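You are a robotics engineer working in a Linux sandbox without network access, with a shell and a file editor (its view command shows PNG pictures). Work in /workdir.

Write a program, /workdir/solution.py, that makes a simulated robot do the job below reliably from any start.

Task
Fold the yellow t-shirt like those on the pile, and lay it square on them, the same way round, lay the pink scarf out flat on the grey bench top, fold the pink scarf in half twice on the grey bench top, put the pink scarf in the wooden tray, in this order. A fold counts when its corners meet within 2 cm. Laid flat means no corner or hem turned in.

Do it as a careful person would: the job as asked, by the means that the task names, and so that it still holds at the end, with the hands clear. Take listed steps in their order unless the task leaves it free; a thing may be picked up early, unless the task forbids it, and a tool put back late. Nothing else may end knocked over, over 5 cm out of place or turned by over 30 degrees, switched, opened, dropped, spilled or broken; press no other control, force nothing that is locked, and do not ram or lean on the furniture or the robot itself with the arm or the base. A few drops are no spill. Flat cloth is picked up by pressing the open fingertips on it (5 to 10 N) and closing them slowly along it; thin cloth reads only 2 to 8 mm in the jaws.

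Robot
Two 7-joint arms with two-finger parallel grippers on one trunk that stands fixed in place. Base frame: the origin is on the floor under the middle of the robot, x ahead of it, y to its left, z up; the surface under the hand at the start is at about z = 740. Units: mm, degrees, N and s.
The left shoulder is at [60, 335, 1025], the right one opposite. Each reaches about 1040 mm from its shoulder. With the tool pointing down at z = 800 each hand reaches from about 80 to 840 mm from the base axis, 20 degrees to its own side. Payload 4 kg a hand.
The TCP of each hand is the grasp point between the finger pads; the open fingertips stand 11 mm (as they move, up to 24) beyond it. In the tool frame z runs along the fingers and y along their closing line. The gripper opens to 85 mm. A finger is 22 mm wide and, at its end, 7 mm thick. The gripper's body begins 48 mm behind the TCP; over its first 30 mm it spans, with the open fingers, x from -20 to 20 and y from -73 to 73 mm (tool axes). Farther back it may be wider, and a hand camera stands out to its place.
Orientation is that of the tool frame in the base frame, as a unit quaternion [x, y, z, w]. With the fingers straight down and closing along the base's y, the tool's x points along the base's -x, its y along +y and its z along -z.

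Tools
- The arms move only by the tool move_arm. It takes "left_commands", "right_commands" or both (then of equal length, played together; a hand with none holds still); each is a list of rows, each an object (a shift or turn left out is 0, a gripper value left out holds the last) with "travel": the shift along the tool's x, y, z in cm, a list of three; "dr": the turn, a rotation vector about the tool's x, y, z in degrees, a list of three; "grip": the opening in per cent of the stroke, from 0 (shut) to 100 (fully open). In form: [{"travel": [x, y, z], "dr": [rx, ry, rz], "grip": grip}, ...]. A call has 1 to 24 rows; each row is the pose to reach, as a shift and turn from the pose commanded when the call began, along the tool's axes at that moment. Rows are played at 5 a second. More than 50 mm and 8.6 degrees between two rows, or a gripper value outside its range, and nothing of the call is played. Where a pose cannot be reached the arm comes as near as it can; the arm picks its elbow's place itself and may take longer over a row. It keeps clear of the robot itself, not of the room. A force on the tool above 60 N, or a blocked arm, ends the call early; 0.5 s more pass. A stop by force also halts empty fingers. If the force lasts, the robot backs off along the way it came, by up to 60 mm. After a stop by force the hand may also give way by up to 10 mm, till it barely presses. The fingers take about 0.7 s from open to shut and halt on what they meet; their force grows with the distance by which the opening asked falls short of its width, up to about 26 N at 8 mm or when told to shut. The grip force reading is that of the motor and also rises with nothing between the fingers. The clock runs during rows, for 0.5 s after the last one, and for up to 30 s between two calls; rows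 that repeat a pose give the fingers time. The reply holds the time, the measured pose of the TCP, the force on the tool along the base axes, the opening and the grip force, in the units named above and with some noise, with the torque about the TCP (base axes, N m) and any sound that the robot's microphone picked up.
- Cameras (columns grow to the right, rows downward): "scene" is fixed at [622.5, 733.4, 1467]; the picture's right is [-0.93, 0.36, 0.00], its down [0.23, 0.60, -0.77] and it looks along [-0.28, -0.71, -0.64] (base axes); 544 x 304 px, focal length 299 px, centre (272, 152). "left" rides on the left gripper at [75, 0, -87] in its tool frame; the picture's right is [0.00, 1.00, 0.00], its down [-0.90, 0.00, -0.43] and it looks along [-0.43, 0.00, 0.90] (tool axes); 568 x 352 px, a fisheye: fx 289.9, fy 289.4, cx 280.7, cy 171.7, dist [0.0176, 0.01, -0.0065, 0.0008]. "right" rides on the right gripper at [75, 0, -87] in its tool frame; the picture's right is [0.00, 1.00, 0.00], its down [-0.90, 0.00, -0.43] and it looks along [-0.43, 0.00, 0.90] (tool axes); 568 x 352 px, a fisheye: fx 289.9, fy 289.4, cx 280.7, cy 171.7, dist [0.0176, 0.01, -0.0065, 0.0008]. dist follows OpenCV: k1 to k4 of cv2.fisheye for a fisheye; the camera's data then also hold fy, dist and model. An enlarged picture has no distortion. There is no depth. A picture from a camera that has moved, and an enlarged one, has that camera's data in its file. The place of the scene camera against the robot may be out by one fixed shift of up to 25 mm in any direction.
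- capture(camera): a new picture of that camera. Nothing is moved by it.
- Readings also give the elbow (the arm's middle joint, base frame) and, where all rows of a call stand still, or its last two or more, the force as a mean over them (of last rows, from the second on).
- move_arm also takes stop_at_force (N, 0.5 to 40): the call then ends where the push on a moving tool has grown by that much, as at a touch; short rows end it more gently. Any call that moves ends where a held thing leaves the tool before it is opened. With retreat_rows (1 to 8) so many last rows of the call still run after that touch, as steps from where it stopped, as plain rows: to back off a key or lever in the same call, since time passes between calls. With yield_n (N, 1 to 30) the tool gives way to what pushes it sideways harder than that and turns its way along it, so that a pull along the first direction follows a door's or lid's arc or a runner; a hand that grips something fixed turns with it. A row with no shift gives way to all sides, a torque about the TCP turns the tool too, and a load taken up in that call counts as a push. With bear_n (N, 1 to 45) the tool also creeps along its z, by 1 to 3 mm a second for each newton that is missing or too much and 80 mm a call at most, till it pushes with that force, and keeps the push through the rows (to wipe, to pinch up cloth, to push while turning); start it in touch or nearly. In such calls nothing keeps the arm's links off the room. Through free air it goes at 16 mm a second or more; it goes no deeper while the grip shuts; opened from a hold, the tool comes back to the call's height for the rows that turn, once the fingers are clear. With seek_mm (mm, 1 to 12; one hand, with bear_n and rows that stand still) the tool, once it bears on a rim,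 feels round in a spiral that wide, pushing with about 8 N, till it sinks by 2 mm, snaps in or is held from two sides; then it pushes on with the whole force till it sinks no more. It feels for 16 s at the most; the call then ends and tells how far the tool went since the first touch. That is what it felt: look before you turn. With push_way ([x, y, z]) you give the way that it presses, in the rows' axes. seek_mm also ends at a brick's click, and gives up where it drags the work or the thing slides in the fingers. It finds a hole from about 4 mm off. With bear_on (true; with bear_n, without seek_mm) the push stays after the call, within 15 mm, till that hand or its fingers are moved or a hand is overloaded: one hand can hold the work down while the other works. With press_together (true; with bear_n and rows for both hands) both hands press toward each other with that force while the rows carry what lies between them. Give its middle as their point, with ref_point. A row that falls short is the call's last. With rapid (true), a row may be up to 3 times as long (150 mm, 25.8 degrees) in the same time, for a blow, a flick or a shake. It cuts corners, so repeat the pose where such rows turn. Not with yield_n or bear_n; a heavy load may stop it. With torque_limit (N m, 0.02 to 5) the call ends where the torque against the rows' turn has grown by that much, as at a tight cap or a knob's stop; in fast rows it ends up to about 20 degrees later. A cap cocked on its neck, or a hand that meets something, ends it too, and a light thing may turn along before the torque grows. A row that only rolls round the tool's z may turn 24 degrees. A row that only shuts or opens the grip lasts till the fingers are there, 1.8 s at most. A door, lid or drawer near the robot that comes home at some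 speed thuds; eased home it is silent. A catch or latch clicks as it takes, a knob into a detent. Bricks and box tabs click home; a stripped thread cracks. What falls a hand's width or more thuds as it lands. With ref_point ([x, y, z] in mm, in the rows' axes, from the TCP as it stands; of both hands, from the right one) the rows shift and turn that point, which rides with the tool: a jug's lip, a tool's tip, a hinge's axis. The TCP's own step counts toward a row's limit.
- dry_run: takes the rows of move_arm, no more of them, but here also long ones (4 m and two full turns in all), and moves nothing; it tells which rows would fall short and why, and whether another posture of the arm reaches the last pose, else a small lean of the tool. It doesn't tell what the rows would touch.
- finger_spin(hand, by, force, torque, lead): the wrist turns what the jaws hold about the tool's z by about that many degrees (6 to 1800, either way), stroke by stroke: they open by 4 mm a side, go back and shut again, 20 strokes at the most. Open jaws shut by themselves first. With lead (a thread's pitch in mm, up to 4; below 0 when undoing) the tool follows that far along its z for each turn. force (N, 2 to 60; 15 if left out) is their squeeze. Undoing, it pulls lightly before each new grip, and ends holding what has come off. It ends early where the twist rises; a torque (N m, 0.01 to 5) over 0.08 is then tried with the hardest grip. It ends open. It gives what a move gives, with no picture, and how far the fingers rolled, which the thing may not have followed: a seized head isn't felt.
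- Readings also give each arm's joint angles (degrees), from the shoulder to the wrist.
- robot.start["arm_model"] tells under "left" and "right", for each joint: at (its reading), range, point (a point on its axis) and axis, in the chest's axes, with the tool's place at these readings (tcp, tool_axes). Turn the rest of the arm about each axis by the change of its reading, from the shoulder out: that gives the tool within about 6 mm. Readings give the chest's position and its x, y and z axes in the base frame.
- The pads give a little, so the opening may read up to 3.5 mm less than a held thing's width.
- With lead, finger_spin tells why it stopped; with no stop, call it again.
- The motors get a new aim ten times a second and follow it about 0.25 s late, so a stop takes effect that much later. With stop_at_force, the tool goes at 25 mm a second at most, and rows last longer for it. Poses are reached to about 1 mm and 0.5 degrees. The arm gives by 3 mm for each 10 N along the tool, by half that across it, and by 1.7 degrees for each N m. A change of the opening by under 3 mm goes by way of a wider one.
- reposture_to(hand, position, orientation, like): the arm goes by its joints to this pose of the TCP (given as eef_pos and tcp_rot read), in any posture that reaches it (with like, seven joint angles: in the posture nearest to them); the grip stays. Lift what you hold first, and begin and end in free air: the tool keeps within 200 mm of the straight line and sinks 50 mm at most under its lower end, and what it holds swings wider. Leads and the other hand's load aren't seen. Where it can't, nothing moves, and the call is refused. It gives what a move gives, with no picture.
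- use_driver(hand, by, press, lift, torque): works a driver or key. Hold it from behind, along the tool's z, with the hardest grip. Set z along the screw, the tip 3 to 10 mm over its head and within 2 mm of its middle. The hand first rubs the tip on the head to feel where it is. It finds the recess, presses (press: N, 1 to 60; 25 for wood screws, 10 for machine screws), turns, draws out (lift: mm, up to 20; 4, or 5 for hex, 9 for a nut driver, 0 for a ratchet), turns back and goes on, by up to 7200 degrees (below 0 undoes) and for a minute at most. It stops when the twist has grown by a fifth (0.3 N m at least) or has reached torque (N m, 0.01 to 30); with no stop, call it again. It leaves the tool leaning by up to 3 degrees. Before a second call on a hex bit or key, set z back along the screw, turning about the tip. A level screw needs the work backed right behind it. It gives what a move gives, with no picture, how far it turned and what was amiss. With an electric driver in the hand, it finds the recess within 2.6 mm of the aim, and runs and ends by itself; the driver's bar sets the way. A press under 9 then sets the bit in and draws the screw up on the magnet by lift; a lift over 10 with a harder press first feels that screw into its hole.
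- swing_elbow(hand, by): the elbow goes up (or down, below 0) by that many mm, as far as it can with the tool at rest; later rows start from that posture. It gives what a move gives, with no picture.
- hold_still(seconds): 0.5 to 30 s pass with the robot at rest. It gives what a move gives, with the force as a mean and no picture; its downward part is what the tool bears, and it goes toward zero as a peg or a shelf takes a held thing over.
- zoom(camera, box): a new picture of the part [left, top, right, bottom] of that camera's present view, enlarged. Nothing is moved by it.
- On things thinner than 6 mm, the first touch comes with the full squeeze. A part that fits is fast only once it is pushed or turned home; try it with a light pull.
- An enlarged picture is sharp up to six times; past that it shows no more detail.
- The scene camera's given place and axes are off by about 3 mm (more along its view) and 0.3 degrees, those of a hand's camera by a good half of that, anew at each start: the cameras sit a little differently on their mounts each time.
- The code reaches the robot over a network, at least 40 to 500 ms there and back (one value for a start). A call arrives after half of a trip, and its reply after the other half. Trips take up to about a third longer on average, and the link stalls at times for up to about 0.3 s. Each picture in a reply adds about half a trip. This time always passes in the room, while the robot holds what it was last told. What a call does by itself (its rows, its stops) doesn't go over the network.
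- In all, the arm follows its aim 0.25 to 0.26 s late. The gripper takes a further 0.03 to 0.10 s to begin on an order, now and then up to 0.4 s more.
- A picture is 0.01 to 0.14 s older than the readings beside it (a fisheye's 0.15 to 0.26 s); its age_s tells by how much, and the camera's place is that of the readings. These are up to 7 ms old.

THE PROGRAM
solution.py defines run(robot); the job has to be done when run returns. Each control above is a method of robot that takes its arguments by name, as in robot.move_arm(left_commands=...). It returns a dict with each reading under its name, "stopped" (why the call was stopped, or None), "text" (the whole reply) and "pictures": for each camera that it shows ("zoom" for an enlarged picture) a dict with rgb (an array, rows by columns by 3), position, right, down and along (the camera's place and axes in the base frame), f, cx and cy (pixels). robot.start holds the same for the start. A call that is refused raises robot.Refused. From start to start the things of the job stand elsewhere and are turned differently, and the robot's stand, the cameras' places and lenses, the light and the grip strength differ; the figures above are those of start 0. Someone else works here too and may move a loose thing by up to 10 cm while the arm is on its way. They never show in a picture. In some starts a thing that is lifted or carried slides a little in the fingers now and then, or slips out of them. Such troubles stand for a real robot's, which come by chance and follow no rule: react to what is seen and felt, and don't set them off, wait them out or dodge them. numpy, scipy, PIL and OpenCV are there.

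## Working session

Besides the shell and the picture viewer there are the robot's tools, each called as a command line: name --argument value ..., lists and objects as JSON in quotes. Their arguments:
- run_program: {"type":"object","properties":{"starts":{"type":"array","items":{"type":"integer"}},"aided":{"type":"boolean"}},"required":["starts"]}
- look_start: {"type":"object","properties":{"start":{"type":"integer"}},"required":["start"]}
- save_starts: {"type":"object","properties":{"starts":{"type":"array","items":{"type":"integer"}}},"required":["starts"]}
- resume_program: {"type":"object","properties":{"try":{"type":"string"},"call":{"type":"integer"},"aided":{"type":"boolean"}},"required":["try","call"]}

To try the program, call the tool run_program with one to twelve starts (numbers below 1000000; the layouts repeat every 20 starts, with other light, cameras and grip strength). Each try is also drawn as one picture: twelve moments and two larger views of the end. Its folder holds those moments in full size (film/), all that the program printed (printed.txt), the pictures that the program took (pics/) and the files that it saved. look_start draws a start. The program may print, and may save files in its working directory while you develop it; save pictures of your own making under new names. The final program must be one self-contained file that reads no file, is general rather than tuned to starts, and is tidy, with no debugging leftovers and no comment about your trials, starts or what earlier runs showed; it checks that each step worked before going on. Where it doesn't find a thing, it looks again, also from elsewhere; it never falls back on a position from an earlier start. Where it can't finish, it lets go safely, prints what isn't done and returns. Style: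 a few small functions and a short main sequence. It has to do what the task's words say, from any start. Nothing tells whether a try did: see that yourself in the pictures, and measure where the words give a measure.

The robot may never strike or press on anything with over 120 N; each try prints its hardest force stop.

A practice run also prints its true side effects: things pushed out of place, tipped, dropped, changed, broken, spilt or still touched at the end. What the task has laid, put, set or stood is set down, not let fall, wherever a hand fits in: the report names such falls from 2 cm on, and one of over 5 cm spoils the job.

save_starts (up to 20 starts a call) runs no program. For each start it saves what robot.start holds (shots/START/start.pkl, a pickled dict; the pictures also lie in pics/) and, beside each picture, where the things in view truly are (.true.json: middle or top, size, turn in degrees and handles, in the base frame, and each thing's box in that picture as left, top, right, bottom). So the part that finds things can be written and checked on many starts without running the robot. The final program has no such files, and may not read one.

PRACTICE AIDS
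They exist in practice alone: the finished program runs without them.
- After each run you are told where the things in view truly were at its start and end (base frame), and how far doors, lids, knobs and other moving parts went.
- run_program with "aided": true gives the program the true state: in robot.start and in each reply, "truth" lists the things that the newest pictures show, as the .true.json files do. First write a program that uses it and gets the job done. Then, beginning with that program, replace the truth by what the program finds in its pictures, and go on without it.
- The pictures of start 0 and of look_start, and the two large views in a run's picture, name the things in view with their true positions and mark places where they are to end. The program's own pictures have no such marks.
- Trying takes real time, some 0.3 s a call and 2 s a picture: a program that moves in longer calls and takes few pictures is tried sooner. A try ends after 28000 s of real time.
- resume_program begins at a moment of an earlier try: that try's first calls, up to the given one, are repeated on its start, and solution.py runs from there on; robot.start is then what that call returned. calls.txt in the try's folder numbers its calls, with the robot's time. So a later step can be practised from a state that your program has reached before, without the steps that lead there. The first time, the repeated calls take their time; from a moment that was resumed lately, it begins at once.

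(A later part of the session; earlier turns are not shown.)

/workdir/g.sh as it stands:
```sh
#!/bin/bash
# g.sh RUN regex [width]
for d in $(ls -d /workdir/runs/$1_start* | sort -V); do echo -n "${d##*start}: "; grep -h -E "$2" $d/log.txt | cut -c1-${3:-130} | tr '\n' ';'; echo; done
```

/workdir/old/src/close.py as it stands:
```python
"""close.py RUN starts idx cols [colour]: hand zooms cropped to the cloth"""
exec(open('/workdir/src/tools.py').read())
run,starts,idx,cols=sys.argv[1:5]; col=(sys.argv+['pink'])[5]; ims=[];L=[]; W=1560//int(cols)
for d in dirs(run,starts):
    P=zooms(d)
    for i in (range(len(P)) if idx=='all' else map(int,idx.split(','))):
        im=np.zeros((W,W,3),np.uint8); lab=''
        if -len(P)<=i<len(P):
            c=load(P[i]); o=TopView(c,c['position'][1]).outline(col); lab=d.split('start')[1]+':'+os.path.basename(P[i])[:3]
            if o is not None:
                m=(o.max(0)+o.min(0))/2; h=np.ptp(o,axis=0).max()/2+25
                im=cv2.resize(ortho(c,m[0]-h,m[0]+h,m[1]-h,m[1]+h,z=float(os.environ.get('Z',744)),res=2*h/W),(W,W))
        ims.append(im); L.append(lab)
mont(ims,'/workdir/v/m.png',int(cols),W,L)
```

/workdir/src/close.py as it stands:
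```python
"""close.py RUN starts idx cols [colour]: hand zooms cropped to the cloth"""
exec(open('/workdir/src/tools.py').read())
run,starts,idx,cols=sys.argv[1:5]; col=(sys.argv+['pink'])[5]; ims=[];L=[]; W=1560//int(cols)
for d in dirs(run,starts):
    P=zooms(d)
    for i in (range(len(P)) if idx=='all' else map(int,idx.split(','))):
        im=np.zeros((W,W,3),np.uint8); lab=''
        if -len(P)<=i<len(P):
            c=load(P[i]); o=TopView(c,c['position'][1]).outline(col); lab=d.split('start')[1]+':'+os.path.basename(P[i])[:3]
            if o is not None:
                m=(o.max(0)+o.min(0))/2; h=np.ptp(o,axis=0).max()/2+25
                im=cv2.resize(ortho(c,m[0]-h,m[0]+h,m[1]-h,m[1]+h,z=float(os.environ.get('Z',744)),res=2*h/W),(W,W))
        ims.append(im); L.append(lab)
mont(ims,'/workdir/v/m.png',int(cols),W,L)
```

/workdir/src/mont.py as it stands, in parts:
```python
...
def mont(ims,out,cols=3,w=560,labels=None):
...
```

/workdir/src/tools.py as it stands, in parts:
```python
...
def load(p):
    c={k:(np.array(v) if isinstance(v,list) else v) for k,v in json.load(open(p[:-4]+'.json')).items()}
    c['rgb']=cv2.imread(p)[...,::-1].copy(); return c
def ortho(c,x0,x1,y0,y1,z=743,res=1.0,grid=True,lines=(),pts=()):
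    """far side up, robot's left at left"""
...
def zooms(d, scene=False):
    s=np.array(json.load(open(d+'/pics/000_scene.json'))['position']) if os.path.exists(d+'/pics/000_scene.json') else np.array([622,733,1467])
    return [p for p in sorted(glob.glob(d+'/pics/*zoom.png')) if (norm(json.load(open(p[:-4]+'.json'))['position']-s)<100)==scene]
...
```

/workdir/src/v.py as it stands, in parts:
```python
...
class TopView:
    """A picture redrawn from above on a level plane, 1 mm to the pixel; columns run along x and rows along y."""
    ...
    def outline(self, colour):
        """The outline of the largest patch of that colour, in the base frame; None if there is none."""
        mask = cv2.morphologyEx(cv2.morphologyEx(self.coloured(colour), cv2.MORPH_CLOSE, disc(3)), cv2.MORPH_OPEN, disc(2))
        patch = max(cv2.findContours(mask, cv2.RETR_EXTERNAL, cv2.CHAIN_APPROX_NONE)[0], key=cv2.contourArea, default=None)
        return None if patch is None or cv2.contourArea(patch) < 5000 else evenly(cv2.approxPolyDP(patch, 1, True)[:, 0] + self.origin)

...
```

run_program --starts '[40,41,42,43,44,45,46,47,48,49,50,56]' --aided true

```text
start 40: the program ran to its end; ended at 182 s after 84 calls; force stops 0; side effects: scarf is still touched; picture: runs/029_start40/film.png
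truly, at the start (base frame, mm): yellow t-shirt middle [621.0, -576.0, 774.0], its own corners (two of the hem, then the upper outer ends) [[559.0, -574.0, 742.0], [615.0, -575.0, 741.0], [656.0, -672.0, 741.0], [567.0, -494.0, 741.0]], the middle of its top edge [706.0, -592.0, 745.0], 20% lying open; pink scarf middle [643.0, 284.0, 757.0], its own corners [[676.0, 250.0, 741.0], [706.0, 363.0, 741.0], [545.0, 371.0, 741.0], [535.0, 169.0, 741.0]], 37% lying open; grey bench top top [598.0, -160.0, 740.0], turned 90.0 degrees; wooden tray top [363.0, 240.0, 746.0], turned -90.0 degrees; wooden tray middle [363.0, 240.0, 754.0], turned -90.0 degrees; folded teal t-shirt middle [359.0, -612.0, 771.0], turned -81.0 degrees; folded green t-shirt middle [370.0, -600.0, 750.0], turned -83.0 degrees
truly, at the end (base frame, mm): yellow t-shirt middle [621.0, -576.0, 774.0], its own corners (two of the hem, then the upper outer ends) [[559.0, -574.0, 742.0], [615.0, -575.0, 741.0], [656.0, -672.0, 741.0], [567.0, -494.0, 741.0]], the middle of its top edge [706.0, -592.0, 745.0], 20% lying open; pink scarf middle [522.0, -241.0, 771.0], its own corners [[636.0, -116.0, 741.0], [389.0, -186.0, 790.0], [598.0, -159.0, 741.0], [607.0, -390.0, 805.0]], 43% lying open; grey bench top top [598.0, -160.0, 740.0], turned 90.0 degrees; wooden tray top [363.0, 240.0, 746.0], turned -90.0 degrees; folded green t-shirt middle [370.0, -600.0, 750.0], turned -83.0 degrees; folded teal t-shirt middle [359.0, -612.0, 771.0], turned -81.0 degrees; wooden tray middle [363.0, 240.0, 754.0], turned -90.0 degrees

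start 41: the program ran to its end; ended at 157 s after 71 calls; force stops 0; side effects: scarf is still touched; picture: runs/029_start41/film.png
truly, at the start (base frame, mm): yellow t-shirt middle [622.0, -576.0, 774.0], its own corners (two of the hem, then the upper outer ends) [[559.0, -574.0, 742.0], [615.0, -574.0, 741.0], [656.0, -672.0, 741.0], [568.0, -494.0, 741.0]], the middle of its top edge [706.0, -592.0, 745.0], 20% lying open; pink scarf middle [643.0, 284.0, 757.0], its own corners [[676.0, 250.0, 741.0], [706.0, 364.0, 741.0], [545.0, 371.0, 741.0], [535.0, 169.0, 741.0]], 37% lying open; grey bench top top [598.0, -160.0, 740.0], turned 90.0 degrees; wooden tray top [363.0, 240.0, 746.0], turned -90.0 degrees; wooden tray middle [363.0, 240.0, 754.0], turned -90.0 degrees; folded teal t-shirt middle [363.0, -580.0, 771.0], turned -93.0 degrees; folded green t-shirt middle [373.0, -580.0, 750.0], turned -95.0 degrees
truly, at the end (base frame, mm): yellow t-shirt middle [622.0, -576.0, 774.0], its own corners (two of the hem, then the upper outer ends) [[559.0, -574.0, 742.0], [615.0, -574.0, 741.0], [656.0, -672.0, 741.0], [568.0, -494.0, 741.0]], the middle of its top edge [706.0, -592.0, 745.0], 20% lying open; pink scarf middle [549.0, -131.0, 758.0], its own corners [[699.0, -185.0, 741.0], [565.0, 86.0, 741.0], [360.0, -109.0, 787.0], [506.0, -310.0, 783.0]], 77% lying open; grey bench top top [598.0, -160.0, 740.0], turned 90.0 degrees; wooden tray top [363.0, 240.0, 746.0], turned -90.0 degrees; folded green t-shirt middle [373.0, -580.0, 750.0], turned -95.0 degrees; folded teal t-shirt middle [363.0, -580.0, 771.0], turned -93.0 degrees; wooden tray middle [363.0, 240.0, 754.0], turned -90.0 degrees

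start 42: the program ran to its end; ended at 40 s after 24 calls; force stops 0; side effects: none; picture: runs/029_start42/film.png
truly, at the start (base frame, mm): yellow t-shirt middle [615.0, -684.0, 774.0], its own corners (two of the hem, then the upper outer ends) [[677.0, -685.0, 742.0], [622.0, -685.0, 741.0], [580.0, -587.0, 741.0], [669.0, -765.0, 741.0]], the middle of its top edge [530.0, -668.0, 745.0], 20% lying open; pink scarf middle [643.0, 184.0, 757.0], its own corners [[676.0, 150.0, 741.0], [706.0, 264.0, 741.0], [545.0, 271.0, 741.0], [535.0, 69.0, 741.0]], 37% lying open; grey bench top top [598.0, -260.0, 740.0], turned 90.0 degrees; wooden tray top [364.0, 122.0, 746.0], turned -90.0 degrees; wooden tray middle [364.0, 122.0, 754.0], turned -90.0 degrees
truly, at the end (base frame, mm): yellow t-shirt middle [615.0, -684.0, 774.0], its own corners (two of the hem, then the upper outer ends) [[677.0, -685.0, 742.0], [622.0, -685.0, 741.0], [580.0, -587.0, 741.0], [669.0, -765.0, 741.0]], the middle of its top edge [530.0, -668.0, 745.0], 20% lying open; pink scarf middle [643.0, 184.0, 757.0], its own corners [[676.0, 150.0, 741.0], [706.0, 264.0, 741.0], [545.0, 271.0, 741.0], [535.0, 69.0, 741.0]], 37% lying open; grey bench top top [598.0, -260.0, 740.0], turned 90.0 degrees; wooden tray top [364.0, 122.0, 746.0], turned -90.0 degrees; wooden tray middle [364.0, 122.0, 754.0], turned -90.0 degrees

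start 43: the program ran to its end; ended at 172 s after 86 calls; force stops 0; side effects: scarf is still touched; picture: runs/029_start43/film.png
truly, at the start (base frame, mm): yellow t-shirt middle [622.0, -576.0, 774.0], its own corners (two of the hem, then the upper outer ends) [[559.0, -574.0, 742.0], [615.0, -574.0, 741.0], [656.0, -672.0, 741.0], [568.0, -494.0, 741.0]], the middle of its top edge [706.0, -592.0, 745.0], 20% lying open; pink scarf middle [643.0, 284.0, 757.0], its own corners [[676.0, 250.0, 741.0], [706.0, 364.0, 741.0], [545.0, 371.0, 741.0], [535.0, 169.0, 741.0]], 37% lying open; grey bench top top [598.0, -160.0, 740.0], turned 90.0 degrees; wooden tray top [363.0, 240.0, 746.0], turned -90.0 degrees; wooden tray middle [363.0, 240.0, 754.0], turned -90.0 degrees
truly, at the end (base frame, mm): yellow t-shirt middle [622.0, -576.0, 774.0], its own corners (two of the hem, then the upper outer ends) [[559.0, -574.0, 742.0], [615.0, -574.0, 741.0], [656.0, -672.0, 741.0], [568.0, -494.0, 741.0]], the middle of its top edge [706.0, -592.0, 745.0], 20% lying open; pink scarf middle [561.0, -241.0, 759.0], its own corners [[708.0, -145.0, 741.0], [403.0, -144.0, 785.0], [648.0, -157.0, 741.0], [596.0, -392.0, 789.0]], 49% lying open; grey bench top top [598.0, -160.0, 740.0], turned 90.0 degrees; wooden tray top [363.0, 240.0, 746.0], turned -90.0 degrees; folded green t-shirt middle [377.0, -614.0, 750.0], turned -94.0 degrees; folded teal t-shirt middle [367.0, -615.0, 771.0], turned -92.0 degrees; wooden tray middle [363.0, 240.0, 754.0], turned -90.0 degrees

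start 44: the program ran to its end; ended at 170 s after 76 calls; force stops 0; side effects: scarf is still touched; picture: runs/029_start44/film.png
truly, at the start (base frame, mm): yellow t-shirt middle [621.0, -576.0, 774.0], its own corners (two of the hem, then the upper outer ends) [[559.0, -574.0, 742.0], [615.0, -575.0, 741.0], [656.0, -672.0, 741.0], [567.0, -494.0, 741.0]], the middle of its top edge [706.0, -592.0, 745.0], 20% lying open; pink scarf middle [643.0, 284.0, 757.0], its own corners [[676.0, 250.0, 741.0], [706.0, 363.0, 741.0], [545.0, 371.0, 741.0], [535.0, 169.0, 741.0]], 37% lying open; grey bench top top [598.0, -160.0, 740.0], turned 90.0 degrees; wooden tray top [363.0, 240.0, 746.0], turned -90.0 degrees; wooden tray middle [363.0, 240.0, 754.0], turned -90.0 degrees
truly, at the end (base frame, mm): yellow t-shirt middle [621.0, -576.0, 774.0], its own corners (two of the hem, then the upper outer ends) [[559.0, -574.0, 742.0], [615.0, -575.0, 741.0], [656.0, -672.0, 741.0], [567.0, -494.0, 741.0]], the middle of its top edge [706.0, -592.0, 745.0], 20% lying open; pink scarf middle [536.0, -132.0, 758.0], its own corners [[698.0, -178.0, 783.0], [579.0, 37.0, 785.0], [322.0, -70.0, 743.0], [512.0, -342.0, 741.0]], 75% lying open; grey bench top top [598.0, -160.0, 740.0], turned 90.0 degrees; wooden tray top [363.0, 240.0, 746.0], turned -90.0 degrees; wooden tray middle [363.0, 240.0, 754.0], turned -90.0 degrees

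start 45: the program ran to its end; ended at 207 s after 98 calls; force stops 0; side effects: scarf is still touched; picture: runs/029_start45/film.png
truly, at the start (base frame, mm): yellow t-shirt middle [622.0, -576.0, 774.0], its own corners (two of the hem, then the upper outer ends) [[559.0, -574.0, 742.0], [615.0, -574.0, 741.0], [656.0, -672.0, 741.0], [568.0, -494.0, 741.0]], the middle of its top edge [706.0, -592.0, 745.0], 20% lying open; pink scarf middle [643.0, 284.0, 757.0], its own corners [[676.0, 250.0, 741.0], [706.0, 364.0, 741.0], [545.0, 371.0, 741.0], [535.0, 169.0, 741.0]], 37% lying open; grey bench top top [598.0, -160.0, 740.0], turned 90.0 degrees; wooden tray top [363.0, 240.0, 746.0], turned -90.0 degrees; wooden tray middle [363.0, 240.0, 754.0], turned -90.0 degrees
truly, at the end (base frame, mm): yellow t-shirt middle [622.0, -576.0, 774.0], its own corners (two of the hem, then the upper outer ends) [[559.0, -574.0, 742.0], [615.0, -574.0, 741.0], [656.0, -672.0, 741.0], [568.0, -494.0, 741.0]], the middle of its top edge [706.0, -592.0, 745.0], 20% lying open; pink scarf middle [525.0, -244.0, 763.0], its own corners [[467.0, -178.0, 741.0], [387.0, -180.0, 749.0], [653.0, -127.0, 741.0], [649.0, -365.0, 787.0]], 48% lying open; grey bench top top [598.0, -160.0, 740.0], turned 90.0 degrees; wooden tray top [374.0, 202.0, 746.0], turned -98.0 degrees; folded green t-shirt middle [379.0, -612.0, 750.0], turned -108.0 degrees; folded teal t-shirt middle [369.0, -613.0, 771.0], turned -105.0 degrees; wooden tray middle [374.0, 202.0, 754.0], turned -98.0 degrees

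start 46: the program ran to its end; ended at 156 s after 74 calls; force stops 0; side effects: scarf is still touched; picture: runs/029_start46/film.png
truly, at the start (base frame, mm): yellow t-shirt middle [622.0, -576.0, 774.0], its own corners (two of the hem, then the upper outer ends) [[559.0, -574.0, 742.0], [615.0, -574.0, 741.0], [656.0, -672.0, 741.0], [568.0, -494.0, 741.0]], the middle of its top edge [706.0, -592.0, 745.0], 20% lying open; pink scarf middle [643.0, 284.0, 757.0], its own corners [[676.0, 250.0, 741.0], [706.0, 364.0, 741.0], [545.0, 371.0, 741.0], [535.0, 169.0, 741.0]], 37% lying open; grey bench top top [598.0, -160.0, 740.0], turned 90.0 degrees; wooden tray top [363.0, 240.0, 746.0], turned -90.0 degrees; wooden tray middle [363.0, 240.0, 754.0], turned -90.0 degrees; folded teal t-shirt middle [365.0, -583.0, 771.0], turned -79.0 degrees; folded green t-shirt middle [376.0, -571.0, 750.0], turned -81.0 degrees
truly, at the end (base frame, mm): yellow t-shirt middle [622.0, -576.0, 774.0], its own corners (two of the hem, then the upper outer ends) [[559.0, -574.0, 742.0], [615.0, -574.0, 741.0], [656.0, -672.0, 741.0], [568.0, -494.0, 741.0]], the middle of its top edge [706.0, -592.0, 745.0], 20% lying open; pink scarf middle [513.0, -209.0, 765.0], its own corners [[427.0, -92.0, 799.0], [501.0, -186.0, 741.0], [610.0, -387.0, 793.0], [599.0, -110.0, 741.0]], 35% lying open; grey bench top top [598.0, -160.0, 740.0], turned 90.0 degrees; wooden tray top [363.0, 240.0, 746.0], turned -90.0 degrees; folded green t-shirt middle [376.0, -571.0, 750.0], turned -81.0 degrees; folded teal t-shirt middle [365.0, -583.0, 771.0], turned -79.0 degrees; wooden tray middle [363.0, 240.0, 754.0], turned -90.0 degrees

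start 47: the program ran to its end; ended at 167 s after 89 calls; force stops 0; side effects: scarf is still touched; picture: runs/029_start47/film.png
truly, at the start (base frame, mm): yellow t-shirt middle [622.0, -576.0, 774.0], its own corners (two of the hem, then the upper outer ends) [[559.0, -574.0, 742.0], [615.0, -574.0, 741.0], [656.0, -672.0, 741.0], [568.0, -494.0, 741.0]], the middle of its top edge [706.0, -592.0, 745.0], 20% lying open; pink scarf middle [643.0, 284.0, 757.0], its own corners [[676.0, 250.0, 741.0], [706.0, 364.0, 741.0], [545.0, 371.0, 741.0], [535.0, 169.0, 741.0]], 37% lying open; grey bench top top [598.0, -160.0, 740.0], turned 90.0 degrees; wooden tray top [363.0, 240.0, 746.0], turned -90.0 degrees; wooden tray middle [363.0, 240.0, 754.0], turned -90.0 degrees
truly, at the end (base frame, mm): yellow t-shirt middle [622.0, -576.0, 774.0], its own corners (two of the hem, then the upper outer ends) [[559.0, -574.0, 742.0], [615.0, -574.0, 741.0], [656.0, -672.0, 741.0], [568.0, -494.0, 741.0]], the middle of its top edge [706.0, -592.0, 745.0], 20% lying open; pink scarf middle [552.0, -123.0, 755.0], its own corners [[715.0, -161.0, 785.0], [597.0, 52.0, 787.0], [328.0, -80.0, 741.0], [522.0, -344.0, 741.0]], 83% lying open; grey bench top top [598.0, -160.0, 740.0], turned 90.0 degrees; wooden tray top [363.0, 240.0, 746.0], turned -90.0 degrees; wooden tray middle [363.0, 240.0, 754.0], turned -90.0 degrees

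start 48: the program ran to its end; ended at 201 s after 94 calls; force stops 0; side effects: child top is still touched; scarf is still touched; picture: runs/029_start48/film.png
truly, at the start (base frame, mm): yellow t-shirt middle [615.0, -284.0, 774.0], its own corners (two of the hem, then the upper outer ends) [[677.0, -286.0, 742.0], [621.0, -285.0, 741.0], [580.0, -188.0, 741.0], [669.0, -366.0, 741.0]], the middle of its top edge [530.0, -268.0, 745.0], 20% lying open; pink scarf middle [643.0, 584.0, 757.0], its own corners [[676.0, 550.0, 741.0], [706.0, 663.0, 741.0], [545.0, 671.0, 741.0], [535.0, 469.0, 741.0]], 37% lying open; grey bench top top [598.0, 140.0, 740.0], turned 90.0 degrees; wooden tray top [361.0, 516.0, 746.0], turned -89.0 degrees; wooden tray middle [361.0, 516.0, 754.0], turned -89.0 degrees; folded teal t-shirt middle [367.0, -264.0, 771.0], turned -101.0 degrees; folded green t-shirt middle [377.0, -267.0, 750.0], turned -103.0 degrees
truly, at the end (base frame, mm): yellow t-shirt middle [702.0, -179.0, 765.0], its own corners (two of the hem, then the upper outer ends) [[674.0, -114.0, 744.0], [581.0, -209.0, 742.0], [741.0, -83.0, 743.0], [768.0, -43.0, 741.0]], the middle of its top edge [731.0, -256.0, 745.0], 23% lying open; pink scarf middle [570.0, -40.0, 760.0], its own corners [[557.0, -173.0, 820.0], [722.0, 48.0, 741.0], [454.0, 56.0, 789.0], [649.0, 2.0, 741.0]], 42% lying open; grey bench top top [598.0, 140.0, 740.0], turned 90.0 degrees; wooden tray top [361.0, 516.0, 746.0], turned -89.0 degrees; folded green t-shirt middle [377.0, -267.0, 750.0], turned -103.0 degrees; folded teal t-shirt middle [367.0, -264.0, 771.0], turned -101.0 degrees

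start 49: the program ran to its end; ended at 162 s after 84 calls; force stops 0; side effects: scarf is still touched; picture: runs/029_start49/film.png
truly, at the start (base frame, mm): yellow t-shirt middle [622.0, -576.0, 774.0], its own corners (two of the hem, then the upper outer ends) [[559.0, -574.0, 742.0], [615.0, -574.0, 741.0], [656.0, -672.0, 741.0], [568.0, -494.0, 741.0]], the middle of its top edge [706.0, -592.0, 745.0], 20% lying open; pink scarf middle [643.0, 284.0, 757.0], its own corners [[676.0, 250.0, 741.0], [706.0, 364.0, 741.0], [545.0, 371.0, 741.0], [535.0, 169.0, 741.0]], 37% lying open; grey bench top top [598.0, -160.0, 740.0], turned 90.0 degrees; wooden tray top [363.0, 240.0, 746.0], turned -90.0 degrees; wooden tray middle [363.0, 240.0, 754.0], turned -90.0 degrees; folded teal t-shirt middle [379.0, -557.0, 771.0], turned -92.0 degrees
truly, at the end (base frame, mm): yellow t-shirt middle [622.0, -576.0, 774.0], its own corners (two of the hem, then the upper outer ends) [[559.0, -574.0, 742.0], [615.0, -574.0, 741.0], [656.0, -672.0, 741.0], [568.0, -494.0, 741.0]], the middle of its top edge [706.0, -592.0, 745.0], 20% lying open; pink scarf middle [527.0, -236.0, 761.0], its own corners [[621.0, -144.0, 753.0], [356.0, -153.0, 786.0], [603.0, -160.0, 740.0], [588.0, -373.0, 777.0]], 46% lying open; grey bench top top [598.0, -160.0, 740.0], turned 90.0 degrees; wooden tray top [363.0, 240.0, 746.0], turned -90.0 degrees; folded green t-shirt middle [389.0, -556.0, 750.0], turned -95.0 degrees; folded teal t-shirt middle [379.0, -557.0, 771.0], turned -92.0 degrees; wooden tray middle [363.0, 240.0, 754.0], turned -90.0 degrees

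start 50: the program ran to its end; ended at 150 s after 73 calls; force stops 0; side effects: scarf is still touched; picture: runs/029_start50/film.png
truly, at the start (base frame, mm): yellow t-shirt middle [621.0, -576.0, 774.0], its own corners (two of the hem, then the upper outer ends) [[559.0, -574.0, 742.0], [615.0, -575.0, 741.0], [656.0, -672.0, 741.0], [567.0, -494.0, 741.0]], the middle of its top edge [706.0, -592.0, 745.0], 20% lying open; pink scarf middle [643.0, 284.0, 757.0], its own corners [[676.0, 250.0, 741.0], [706.0, 363.0, 741.0], [545.0, 371.0, 741.0], [535.0, 169.0, 741.0]], 37% lying open; grey bench top top [598.0, -160.0, 740.0], turned 90.0 degrees; wooden tray top [363.0, 240.0, 746.0], turned -90.0 degrees; wooden tray middle [363.0, 240.0, 754.0], turned -90.0 degrees
truly, at the end (base frame, mm): yellow t-shirt middle [621.0, -576.0, 774.0], its own corners (two of the hem, then the upper outer ends) [[559.0, -574.0, 742.0], [615.0, -575.0, 741.0], [656.0, -672.0, 741.0], [567.0, -494.0, 741.0]], the middle of its top edge [706.0, -592.0, 745.0], 20% lying open; pink scarf middle [539.0, -132.0, 758.0], its own corners [[719.0, -199.0, 741.0], [561.0, 81.0, 741.0], [354.0, -102.0, 787.0], [509.0, -305.0, 781.0]], 73% lying open; grey bench top top [598.0, -160.0, 740.0], turned 90.0 degrees; wooden tray top [363.0, 240.0, 746.0], turned -90.0 degrees; folded green t-shirt middle [358.0, -575.0, 750.0], turned -97.0 degrees; folded teal t-shirt middle [348.0, -574.0, 771.0], turned -94.0 degrees; wooden tray middle [363.0, 240.0, 754.0], turned -90.0 degrees

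start 56: the program ran to its end; ended at 189 s after 91 calls; force stops 0; side effects: scarf is still touched; picture: runs/029_start56/film.png
truly, at the start (base frame, mm): yellow t-shirt middle [621.0, -476.0, 774.0], its own corners (two of the hem, then the upper outer ends) [[559.0, -474.0, 742.0], [615.0, -475.0, 741.0], [656.0, -572.0, 741.0], [567.0, -394.0, 741.0]], the middle of its top edge [706.0, -492.0, 745.0], 20% lying open; pink scarf middle [643.0, 384.0, 757.0], its own corners [[676.0, 350.0, 741.0], [706.0, 463.0, 741.0], [545.0, 471.0, 741.0], [535.0, 269.0, 741.0]], 37% lying open; grey bench top top [598.0, -60.0, 740.0], turned 90.0 degrees; wooden tray top [361.0, 345.0, 746.0], turned -87.0 degrees; wooden tray middle [361.0, 345.0, 754.0], turned -87.0 degrees; folded teal t-shirt middle [371.0, -437.0, 771.0], turned -101.0 degrees
truly, at the end (base frame, mm): yellow t-shirt middle [619.0, -473.0, 773.0], its own corners (two of the hem, then the upper outer ends) [[558.0, -475.0, 742.0], [615.0, -475.0, 741.0], [661.0, -569.0, 742.0], [555.0, -400.0, 741.0]], the middle of its top edge [711.0, -483.0, 745.0], 21% lying open; pink scarf middle [551.0, -234.0, 765.0], its own corners [[696.0, -134.0, 741.0], [386.0, -130.0, 787.0], [642.0, -174.0, 741.0], [605.0, -367.0, 754.0]], 48% lying open; grey bench top top [598.0, -60.0, 740.0], turned 90.0 degrees; wooden tray top [361.0, 345.0, 746.0], turned -87.0 degrees; folded green t-shirt middle [381.0, -438.0, 750.0], turned -104.0 degrees; folded teal t-shirt middle [371.0, -437.0, 771.0], turned -101.0 degrees
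```

```bash
cd /workdir; ./g.sh 029 "^flat|MISH|!" 130 | sed 's/flat 0.[12][^;]*;//; s/hand out of reach, approached as far as the arm can//g'; for d in $(ls -d runs/029_start* | sort -V); do echo ${d##*start} $(grep -o "variant.*" $d/log.txt) $(grep -E "^off|^gap" $d/log.txt|cut -c1-18); grep -E "^>> " $d/log.txt | cut -c4-120; done
```

```text
40: flat 0.41 [3,8,64,89] [2,7,99,93];   ! 27 left : row 4 (row 4: the arm would meet the other arm; short by 43.0 mm;   ! 29 left : row 1 (row 1: the arm would meet the other arm; short by 48.0 mm;   ! 30 left : row 1 (row 1: the arm would meet the other arm; short by 46.0 mm;flat 0.31 [64,212,58,2] [60,209,56,5];   ! 49 left : row 4 (row 4: the arm would meet the other arm; short by 66.0 mm;   ! 51 left : row 1 (row 1: the arm would meet the other arm; short by 67.0 mm;   ! 52 left : row 1 (row 1: the arm would meet the other arm; short by 63.0 mm;flat 0.32 [58,240,42,17] [55,316,62,33];   ! 71 left : row 4 (row 4: the arm would meet the other arm; short by 48.0 mm;   ! 72 left : row 1 (row 1: the arm would meet the other arm; short by 51.0 mm;   ! 73 left : row 1 (row 1: the arm would meet the other arm; short by 54.0 mm;MISHAP time;
41: flat 0.49 [6,2,44,84] [5,5,78,88];flat 0.51 [1,4,45,69] [5,7,80,68];flat 0.51 [2,3,47,66] [5,6,81,63];flat 0.51 [1,4,60,55] [3,6,105,52];MISHAP time;
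42:    ! 6 right : row 3 (row 3: joint 1 at its end (1 is at the shoulder); short b;   ! 7 right : row 1 (row 1: joint 1 at its end (1 is at the shoulder); short b;   ! 8 right : row 1 (row 1: joint 1 at its end (1 is at the shoulder); short b;   ! 9 right : row 1 (row 1: joint 1 at its end (1 is at the shoulder); short b;   ! 10 right : row 1 (row 1: joint 1 at its end (1 is at the shoulder); short ;   ! 11 right : row 1 (row 1: joint 1 at its end (1 is at the shoulder); short ;   ! 19 right : row 5 (row 5: joint 1 at its end (1 is at the shoulder); short ;   ! 20 right : row 1 (row 1: joint 1 at its end (1 is at the shoulder); short ;   ! 21 right : row 1 (row 1: joint 1 at its end (1 is at the shoulder); short ;   ! 22 right : row 1 (row 1: joint 1 at its end (1 is at the shoulder); short ;   ! 23 right : row 1 (row 1: joint 1 at its end (1 is at the shoulder); short ;   ! 24 right : row 1 (row 1: joint 1 at its end (1 is at the shoulder); short ;MISHAP the cloth is out of reach;
43: flat 0.44 [7,15,50,26] [7,12,88,27];   ! 28 left : row 4 (row 4: the arm would meet the other arm; short by 44.0 mm;   ! 30 left : row 1 (row 1: the arm would meet the other arm; short by 49.0 mm;   ! 31 left : row 1 (row 1: the arm would meet the other arm; short by 49.0 mm;flat 0.29 [66,213,29,37] [74,262,32,68];   ! 52 left : row 4 (row 4: the arm would meet the other arm; short by 69.0 mm;   ! 53 left : row 1 (row 1: the arm would meet the other arm; short by 68.0 mm;   ! 54 left : row 1 (row 1: the arm would meet the other arm; short by 67.0 mm;flat 0.33 [44,217,49,1] [47,285,51,1];   ! 74 left : row 4 (row 4: the arm would meet the other arm; short by 62.0 mm;   ! 75 left : row 1 (row 1: the arm would meet the other arm; short by 57.0 mm;   ! 76 left : row 1 (row 1: the arm would meet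 the other arm; short by 57.0 mm;MISHAP time;
44: flat 0.56 [8,5,55,38] [7,3,109,38];flat 0.57 [2,4,58,39] [6,4,111,38];flat 0.57 [1,6,48,71] [7,5,67,71];flat 0.61 [60,76,7,5] [58,73,22,4];MISHAP time;
45: flat 0.25 [217,52,17,145] [292,88,18,161];   ! 32 left : row 4 (row 4: the arm would meet the other arm; short by 86.0 mm;   ! 34 left : row 1 (row 1: the arm would meet the other arm; short by 90.0 mm;   ! 36 left : row 1 (row 1: the arm would meet the other arm; short by 92.0 mm;flat 0.29 [4,30,100,97] [70,44,99,164];   ! 57 left : row 4 (row 4: the arm would meet the other arm; short by 35.0 mm;   ! 58 left : row 1 (row 1: the arm would meet the other arm; short by 36.0 mm;   ! 59 left : row 1 (row 1: the arm would meet the other arm; short by 37.0 mm;flat 0.33 [58,226,55,4] [93,306,78,3];   ! 78 left : row 4 (row 4: the arm would meet the other arm; short by 69.0 mm;   ! 79 left : row 1 (row 1: the arm would meet the other arm; short by 70.0 mm;   ! 80 left : row 1 (row 1: the arm would meet the other arm; short by 63.0 mm;MISHAP time;
46: flat 0.45 [57,18,27,53] [73,37,82,54];flat 0.36 [101,4,36,93] [102,5,50,127];flat 0.36 [89,244,5,15] [146,328,5,10];   ! 62 left : row 4 (row 4: the arm would meet the other arm; short by 78.0 mm;   ! 63 left : row 1 (row 1: the arm would meet the other arm; short by 77.0 mm;   ! 64 left : row 1 (row 1: the arm would meet the other arm; short by 76.0 mm;MISHAP time;
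47: flat 0.60 [3,4,39,65] [3,3,63,66];flat 0.55 [3,9,47,71] [5,5,64,68];flat 0.59 [4,7,41,71] [3,4,59,70];flat 0.60 [7,4,41,40] [4,2,65,38];flat 0.63 [38,56,9,5] [32,53,26,3];MISHAP time;
48: flat 0.48 [3,1,52,64] [4,4,88,70];flat 0.51 [1,9,52,68] [5,4,82,72];flat 0.30 [86,36,11,64] [86,34,55,67];flat 0.31 [214,68,4,33] [244,93,11,34];MISHAP time;
49: flat 0.43 [2,12,59,55] [1,13,95,59];   ! 26 left : row 4 (row 4: the arm would meet the other arm; short by 50.0 mm;   ! 28 left : row 1 (row 1: the arm would meet the other arm; short by 53.0 mm;   ! 29 left : row 1 (row 1: the arm would meet the other arm; short by 52.0 mm;flat 0.26 [63,237,46,21] [61,299,45,33];   ! 49 left : row 4 (row 4: the arm would meet the other arm; short by 64.0 mm;   ! 51 left : row 1 (row 1: the arm would meet the other arm; short by 59.0 mm;   ! 52 left : row 1 (row 1: the arm would meet the other arm; short by 60.0 mm;flat 0.32 [18,225,58,48] [18,313,67,49];   ! 71 left : row 4 (row 4: the arm would meet the other arm; short by 86.0 mm;   ! 72 left : row 1 (row 1: the arm would meet the other arm; short by 87.0 mm;   ! 73 left : row 1 (row 1: the arm would meet the other arm; short by 89.0 mm;MISHAP time;
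50: flat 0.54 [5,6,56,46] [6,8,95,43];flat 0.46 [1,10,60,67] [1,12,79,65];flat 0.51 [3,10,72,48] [4,11,98,45];flat 0.45 [3,14,69,65] [4,15,91,62];MISHAP time;
56: flat 0.40 [1,15,56,59] [3,16,90,60];   ! 27 left : row 4 (row 4: the arm would meet the other arm; short by 53.0 mm;   ! 29 left : row 1 (row 1: the arm would meet the other arm; short by 54.0 mm;   ! 31 left : row 1 (row 1: the arm would meet the other arm; short by 53.0 mm;flat 0.30 [225,51,20,35] [301,51,64,31];   ! 53 left : row 4 (row 4: the arm would meet the other arm; short by 75.0 mm;   ! 54 left : row 1 (row 1: the arm would meet the other arm; short by 74.0 mm;   ! 55 left : row 1 (row 1: the arm would meet the other arm; short by 76.0 mm;flat 0.36 [17,216,44,42] [16,316,45,61];   ! 76 left : row 4 (row 4: the arm would meet the other arm; short by 66.0 mm;   ! 78 left : row 1 (row 1: the arm would meet the other arm; short by 64.0 mm;   ! 79 left : row 1 (row 1: the arm would meet the other arm; short by 65.0 mm;MISHAP time;
40 variant 25 26
41 variant 38 26
42 variant 25 18
43 variant 38 18
44 variant 25 26
45 variant 38 26
46 variant 25 18
47 variant 38 18
48 variant 25 26
49 variant 38 26
50 variant 25 18
56 variant 38 18
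```

```bash
cd /workdir; python3 src/close.py 029 41,44,47,45 1,2,3,4,5,6 6; cp v/m.png v/a.png; cut -c1-220 runs/029_start42/log.txt | head -14;  grep -v "truth\|pic" runs/029_start44/log.txt | cut -c1-150 | head -12; cat runs/029_start42/calls.txt | head -8 | cut -c1-200
```

```text
Tue Dec 22 22:08:42 2026 variant 25 18
   pic 2 zoom left
   truth yell {own_corners: [[677, -685, 742], [622, -685, 741], [580, -587, 741], [669, -765, 741]], neck: [530, -668, 745], lies_open: 0.2, top_z: 858.0}
   truth pink {own_corners: [[676, 150, 741], [706, 264, 741], [545, 271, 741], [535, 69, 741]], lies_open: 0.37, top_z: 798.0}
tray [367.5 124. ] 0.0 [239. 236.]
   pic 4 zoom left
fit 0.22 [627,91] -116
flat 0.22 [17,140,225,98] [43,141,261,174]
   ! 6 right hand out of reach, approached as far as the arm can: row 3 (row 3: joint 1 at its end (1 is at the shoulder); short by 81.0 mm and 15.0 degrees)
   ! 7 right hand out of reach, approached as far as the arm can: row 1 (row 1: joint 1 at its end (1 is at the shoulder); short by 90.0 mm and 17.0 degrees)
   ! 8 right hand out of reach, approached as far as the arm can: row 1 (row 1: joint 1 at its end (1 is at the shoulder); short by 86.0 mm and 17.0 degrees)
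   ! 9 right hand out of reach, approached as far as the arm can: row 1 (row 1: joint 1 at its end (1 is at the shoulder); short by 36.0 mm and 6.0 degrees)
   ! 10 right hand out of reach, approached as far as the arm can: row 1 (row 1: joint 1 at its end (1 is at the shoulder); short by 38.0 mm and 6.0 degrees)
   ! 11 right hand out of reach, approached as far as the arm can: row 1 (row 1: joint 1 at its end (1 is at the shoulder); short by 38.0 mm and 6.0 degrees)
Tue Dec 22 22:08:12 2026 variant 25 26
tray [364.95428467 242.48953247] 0.0 [237.90853172 236.92860729]
fit 0.23 [624,192] 63
flat 0.23 [16,140,224,98] [44,143,258,170]
shut      133/35.2 | l [512, 197, 741, 15, 0, 0] e3 F[0, 0, 6] w2.2 el-70 q-52 | r [591, -14, 741, 26, 0, 0] e2 F[0, -1, 3] w2.4 el116 q20
pinch     143/36.8 | l [510, 199, 800, 15, 0, 0] e1 F[0, 0, 0] w2.2 el-74 q-49 | r [590, -15, 800, 26, 0, 0] e1 F[0, -2, 1] w2.4 el115 q19
carry     162/39.5 | l [561, 31, 1091, 32, 0, 0] e2 F[0, 0, 0] w2.2 el-31 q-68 | r [696, -149, 1090, 42, 11, 3] e1 F[0, 0, -2] w2.4 el51 q37
stretch   172/41.1 | l [557, 37, 1091, 32, 0, 0] e0 F[1, -1, 1] w2.2 el-38 q-68 | r [700, -153, 1089, 42, 11, 3] e0 F[0, 1, 0] w2.4 el52 q37
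carry     203/45.9 | l [375, -100, 759, 31, 0, 0] e2 F[-1, -1, 1] w2.2 el-61 q-99 | r [515, -290, 760, 42, 0, 0] e1 F[0, 1, 0] w2.4 el122 q72
fit 0.56 [565,-113] 125
flat 0.56 [8,5,55,38] [7,3,109,38]
shut      273/67.7 | l [382, -103, 741, 33, 0, 0] e2 F[0, 1, 3] w2.5 el-59 q-100 | r [515, -294, 741, 39, 0, 0] e3 F[0, 1, 2] w2.4 el45 q50
1 5.7 s move_arm
2 6.1 s zoom
3 8.4 s move_arm
4 8.7 s zoom
5 11.5 s move_arm
6 14.9 s move_arm
7 16.0 s move_arm
8 17.2 s move_arm
```

View /workdir/v/a.png

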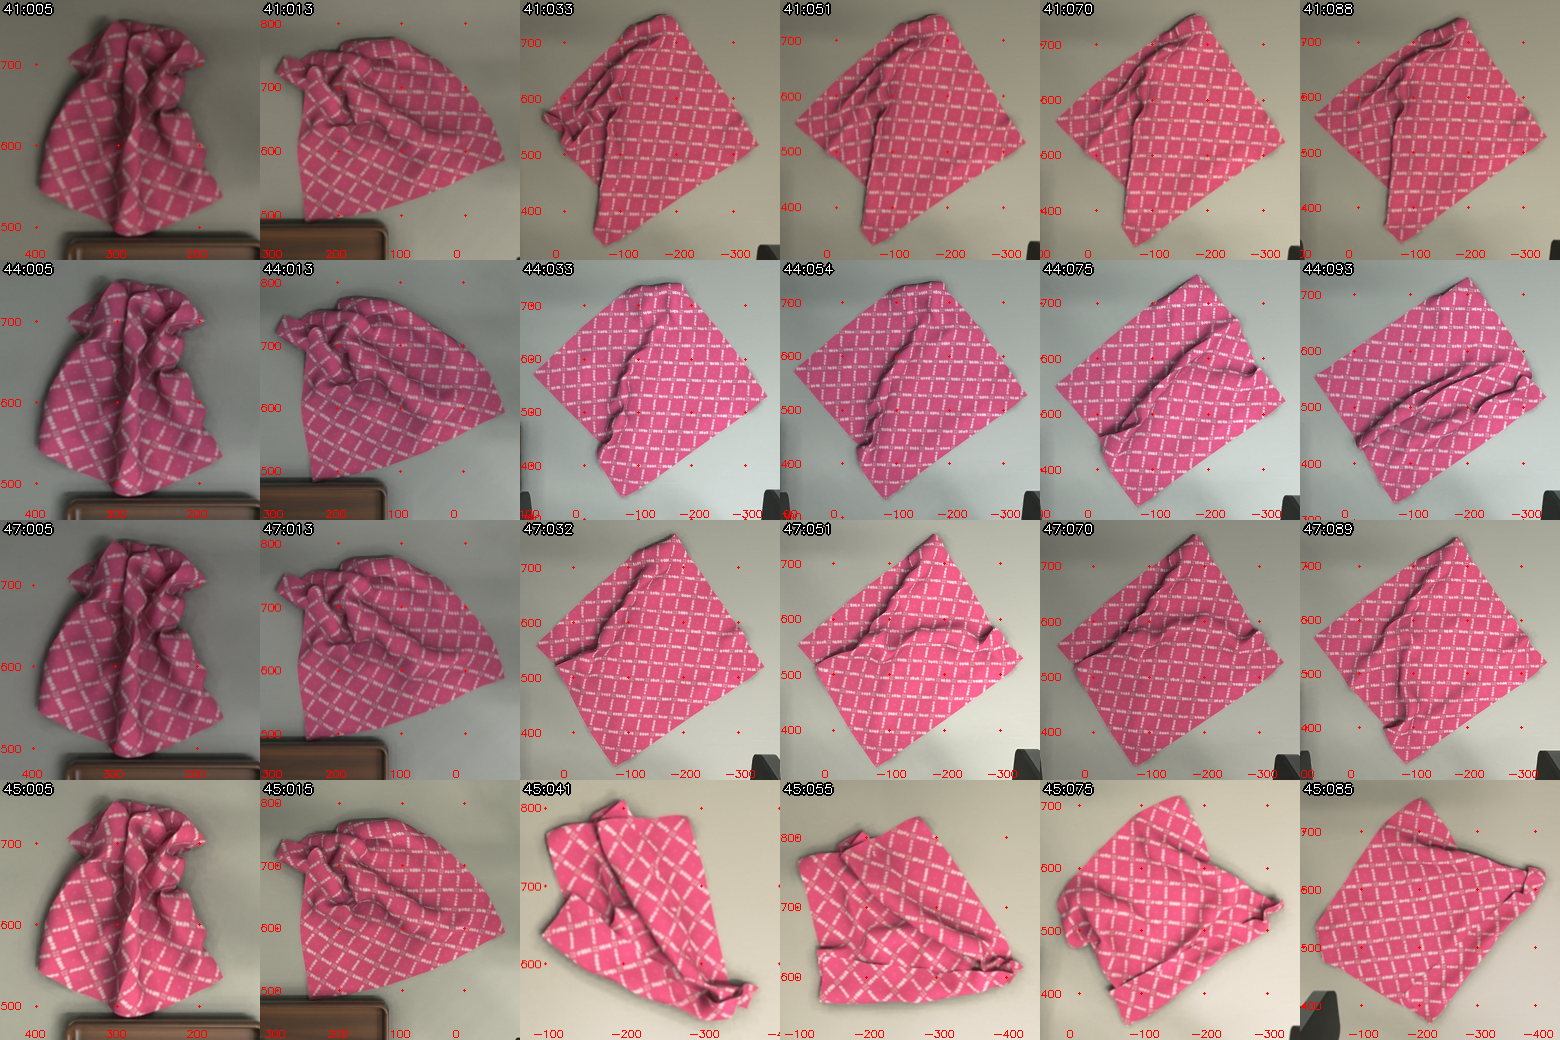

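```bash
cd /workdir; grep -v "truth\|pic" runs/026_start3/log.txt | cut -c1-150 | head -14; ./g.sh 026 "^taut" 9;  for s in 40 41 43 44 46 47 48 49 50; do grep -m1 -A3 "^pinch" runs/029_start$s/log.txt | grep "^pinch\|^stre" | cut -c1-140; done; ls runs/029_start44/film; python3 - <<'E'
exec(open('/workdir/src/tools.py').read())
ims=[];L=[]
for d in ('026_start3','026_start9','029_start44','029_start47'):
    P=zooms('runs/'+d)
    for i in (2,3):
        c=load(P[i]); o=TopView(c,c['position'][1]).outline('pink'); m=(o.max(0)+o.min(0))/2; h=np.ptp(o,axis=0).max()/2+15; W=390
        ims.append(cv2.resize(ortho(c,m[0]-h,m[0]+h,m[1]-h,m[1]+h,res=2*h/W),(W,W))); L.append(d)
mont(ims,'v/a.png',4,W,L)
E
```

```text
Tue Dec 22 20:15:30 2026
variant 0 1
tray (array([366.67358398, 243.12309265]), -0.34246826171875, array([242.64238656, 237.53861062]))
press     49/13.5 | r [547, 217, 740, 73, 1, 4] e2 F[0, -1, 3] w45.2 el57 q37
slid      85/16.0 | r [562, -15, 739, 57, 0, 0] e3 F[0, 0, 4] w45.3 el134 q55
press     138/26.5 | l [500, 238, 739, -1, 0, 0] e4 F[0, 0, 9] w46.3 el0 q-9 | r [545, -21, 739, 17, 0, 0] e4 F[-2, 0, 5] w45.7 el91 q8
shut      159/28.4 | l [503, 220, 741, -1, 0, 0] e3 F[0, 0, 6] w2.9 el-0 q-11 | r [543, -4, 741, 17, 0, 0] e3 F[-1, 0, 4] w2.4 el94 q5
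lift      173/29.6 | l [501, 221, 801, -1, 0, 0] e1 F[0, 1, 0] w1.9 el3 q-11 | r [542, -3, 800, 18, 0, 0] e0 F[0, 0, 0] w2.4 el96 q4
taut 235  231/35.1 | l [656, -111, 1089, -45, 19, -14] e0 F[-1, -1, -1] w1.9 el-15 q6 | r [523, -306, 1091, -27, 0, 0] e0 F[1, 2, -1] w2.4 el58 q-19
laid      278/39.4 | l [484, 7, 761, -45, 0, 0] e3 F[0, -1, 1] w1.9 el-32 q2 | r [350, -188, 757, -27, 0, 0] e3 F[1, 1, 0] w2.4 el53 q-26
press     299/41.7 | l [484, 4, 742, -45, 0, 0] e3 F[0, 0, 2] w1.9 el-30 q2 | r [351, -189, 741, -27, 0, 0] e1 F[0, 1, 4] w2.4 el43 q-24
spread    315/43.7 | l [501, 22, 739, -45, 0, 0] e2 F[-1, 0, 1] w47.7 el-29 q4 | r [341, -210, 739, -27, 0, 0] e1 F[0, 1, 1] w47.9 el36 q-21
released  322/45.0 | l [501, 21, 798, -45, 0, 0] e2 F[0, 0, 0] w47.7 el-28 q4 | r [341, -211, 797, -27, 0, 0] e3 F[0, 1, 0] w47.9 el50 q-28
fit 0 0.82 seen [9, 3, 54, 5] true [9, 6, 90, 4] 767 0.94 edge 3
0: taut 237 ;taut 222 ;taut 240 ;taut 307 ;
1: taut 235 ;taut 239 ;taut 236 ;taut 238 ;
2: taut 237 ;taut 222 ;taut 305 ;
3: taut 235 ;taut 223 ;taut 307 ;
5: taut 236 ;taut 237 ;taut 256 ;taut 304 ;
6: taut 236 ;taut 240 ;taut 307 ;
8: taut 237 ;taut 309 ;
9: taut 237 ;taut 239 ;taut 302 ;
10: taut 300 ;
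11: taut 236 ;taut 239 ;taut 306 ;
16: taut 235 ;taut 241 ;taut 239 ;taut 305 ;
19: taut 236 ;taut 239 ;taut 307 ;
pinch     165/36.2 | l [511, 200, 801, 12, 0, 0] e1 F[-1, 1, 1] w2.0 el-63 q-43 | r [583, -10, 800, 23, 0, 0] e1 F[-1, 0, 0] w2.5 el101 q13
stretch   208/41.4 | l [558, 34, 1088, 29, 0, 0] e0 F[0, -1, 0] w2.0 el-28 q-64 | r [701, -155, 1091, 40, 11, 3] e0 F[-1, 1, 0] w2.5 el42 q3
pinch     160/33.4 | l [515, 205, 801, 10, 0, 0] e1 F[0, 1, 0] w2.1 el-71 q-43 | r [584, -9, 799, 23, 0, 0] e1 F[0, 0, 0] w2.0 el65 q5
stretch   205/38.2 | l [558, 37, 1090, 28, 0, 0] e0 F[1, -2, -1] w2.1 el-32 q-64 | r [701, -153, 1090, 42, 11, 3] e0 F[-2, 0, 0] w2.0 el24 q
pinch     144/33.9 | l [511, 205, 802, 15, 0, 0] e2 F[0, -1, 0] w2.4 el-86 q-51 | r [590, -9, 800, 22, 0, 0] e1 F[0, 0, 0] w2.3 el115 q14
stretch   171/37.8 | l [558, 38, 1091, 31, 0, 0] e0 F[1, -1, 0] w2.4 el-42 q-68 | r [700, -154, 1091, 39, 12, 3] e0 F[0, 1, 0] w2.3 el53 q34
pinch     143/36.8 | l [510, 199, 800, 15, 0, 0] e1 F[0, 0, 0] w2.2 el-74 q-49 | r [590, -15, 800, 26, 0, 0] e1 F[0, -2, 1] w2.4 el115 q19
stretch   172/41.1 | l [557, 37, 1091, 32, 0, 0] e0 F[1, -1, 1] w2.2 el-38 q-68 | r [700, -153, 1089, 42, 11, 3] e0 F[0, 1, 0] w2.4 el52 q37
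pinch     163/34.1 | l [507, 196, 800, 11, 0, 0] e1 F[0, -1, 0] w1.7 el-86 q-50 | r [598, -16, 800, 40, 0, 0] e1 F[1, -1, -1] w1.9 el76 q26
stretch   206/38.1 | l [558, 37, 1090, 24, 0, 0] e0 F[0, -1, 0] w1.7 el-41 q-62 | r [700, -153, 1091, 53, 12, 3] e0 F[-1, 2, 1] w1.9 el35 q4
pinch     109/30.2 | l [517, 207, 799, 10, 0, 0] e1 F[0, 0, -1] w2.2 el-67 q-41 | r [588, -6, 800, 21, 0, 0] e2 F[0, 0, 0] w1.8 el112 q13
stretch   139/33.7 | l [559, 34, 1090, 28, 0, 0] e0 F[1, -1, 0] w2.2 el-29 q-63 | r [700, -157, 1090, 39, 11, 3] e0 F[-1, 1, 0] w1.8 el48 q3
pinch     150/33.8 | l [526, 334, 800, 11, 0, 0] e0 F[0, 0, 0] w2.1 el5 q-7 | r [589, 113, 800, 17, 0, 0] e1 F[0, 0, -1] w2.0 el50 q-13
stretch   196/38.5 | l [698, 174, 1089, -40, 11, -3] e0 F[-1, -1, 0] w2.1 el-14 q25 | r [561, -21, 1092, -34, 1, 0] e0 F[1, 1, 1] w2.0 el56 
pinch     151/31.1 | l [511, 198, 801, 15, 0, 0] e2 F[1, 0, 0] w2.5 el-66 q-47 | r [592, -14, 800, 25, 0, 0] e0 F[-1, 0, -1] w2.4 el118 q19
stretch   189/35.0 | l [558, 35, 1089, 31, 0, 0] e0 F[1, -1, -1] w2.5 el-27 q-66 | r [701, -155, 1091, 41, 11, 3] e0 F[0, 2, 0] w2.4 el54 q3
pinch     132/33.5 | l [512, 202, 799, 11, 0, 0] e1 F[1, 0, 1] w2.3 el-86 q-47 | r [586, -14, 801, 26, 0, 0] e1 F[0, 1, 0] w2.2 el111 q18
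stretch   165/37.3 | l [556, 36, 1090, 28, 0, 0] e0 F[0, 0, 0] w2.3 el-39 q-65 | r [700, -151, 1090, 44, 11, 3] e0 F[-1, 1, 0] w2.2 el51 q38
00_0s.png
01_11s.png
02_32s.png
03_46s.png
04_59s.png
05_73s.png
06_90s.png
07_102s.png
08_116s.png
09_133s.png
10_158s.png
11_170s.png
```

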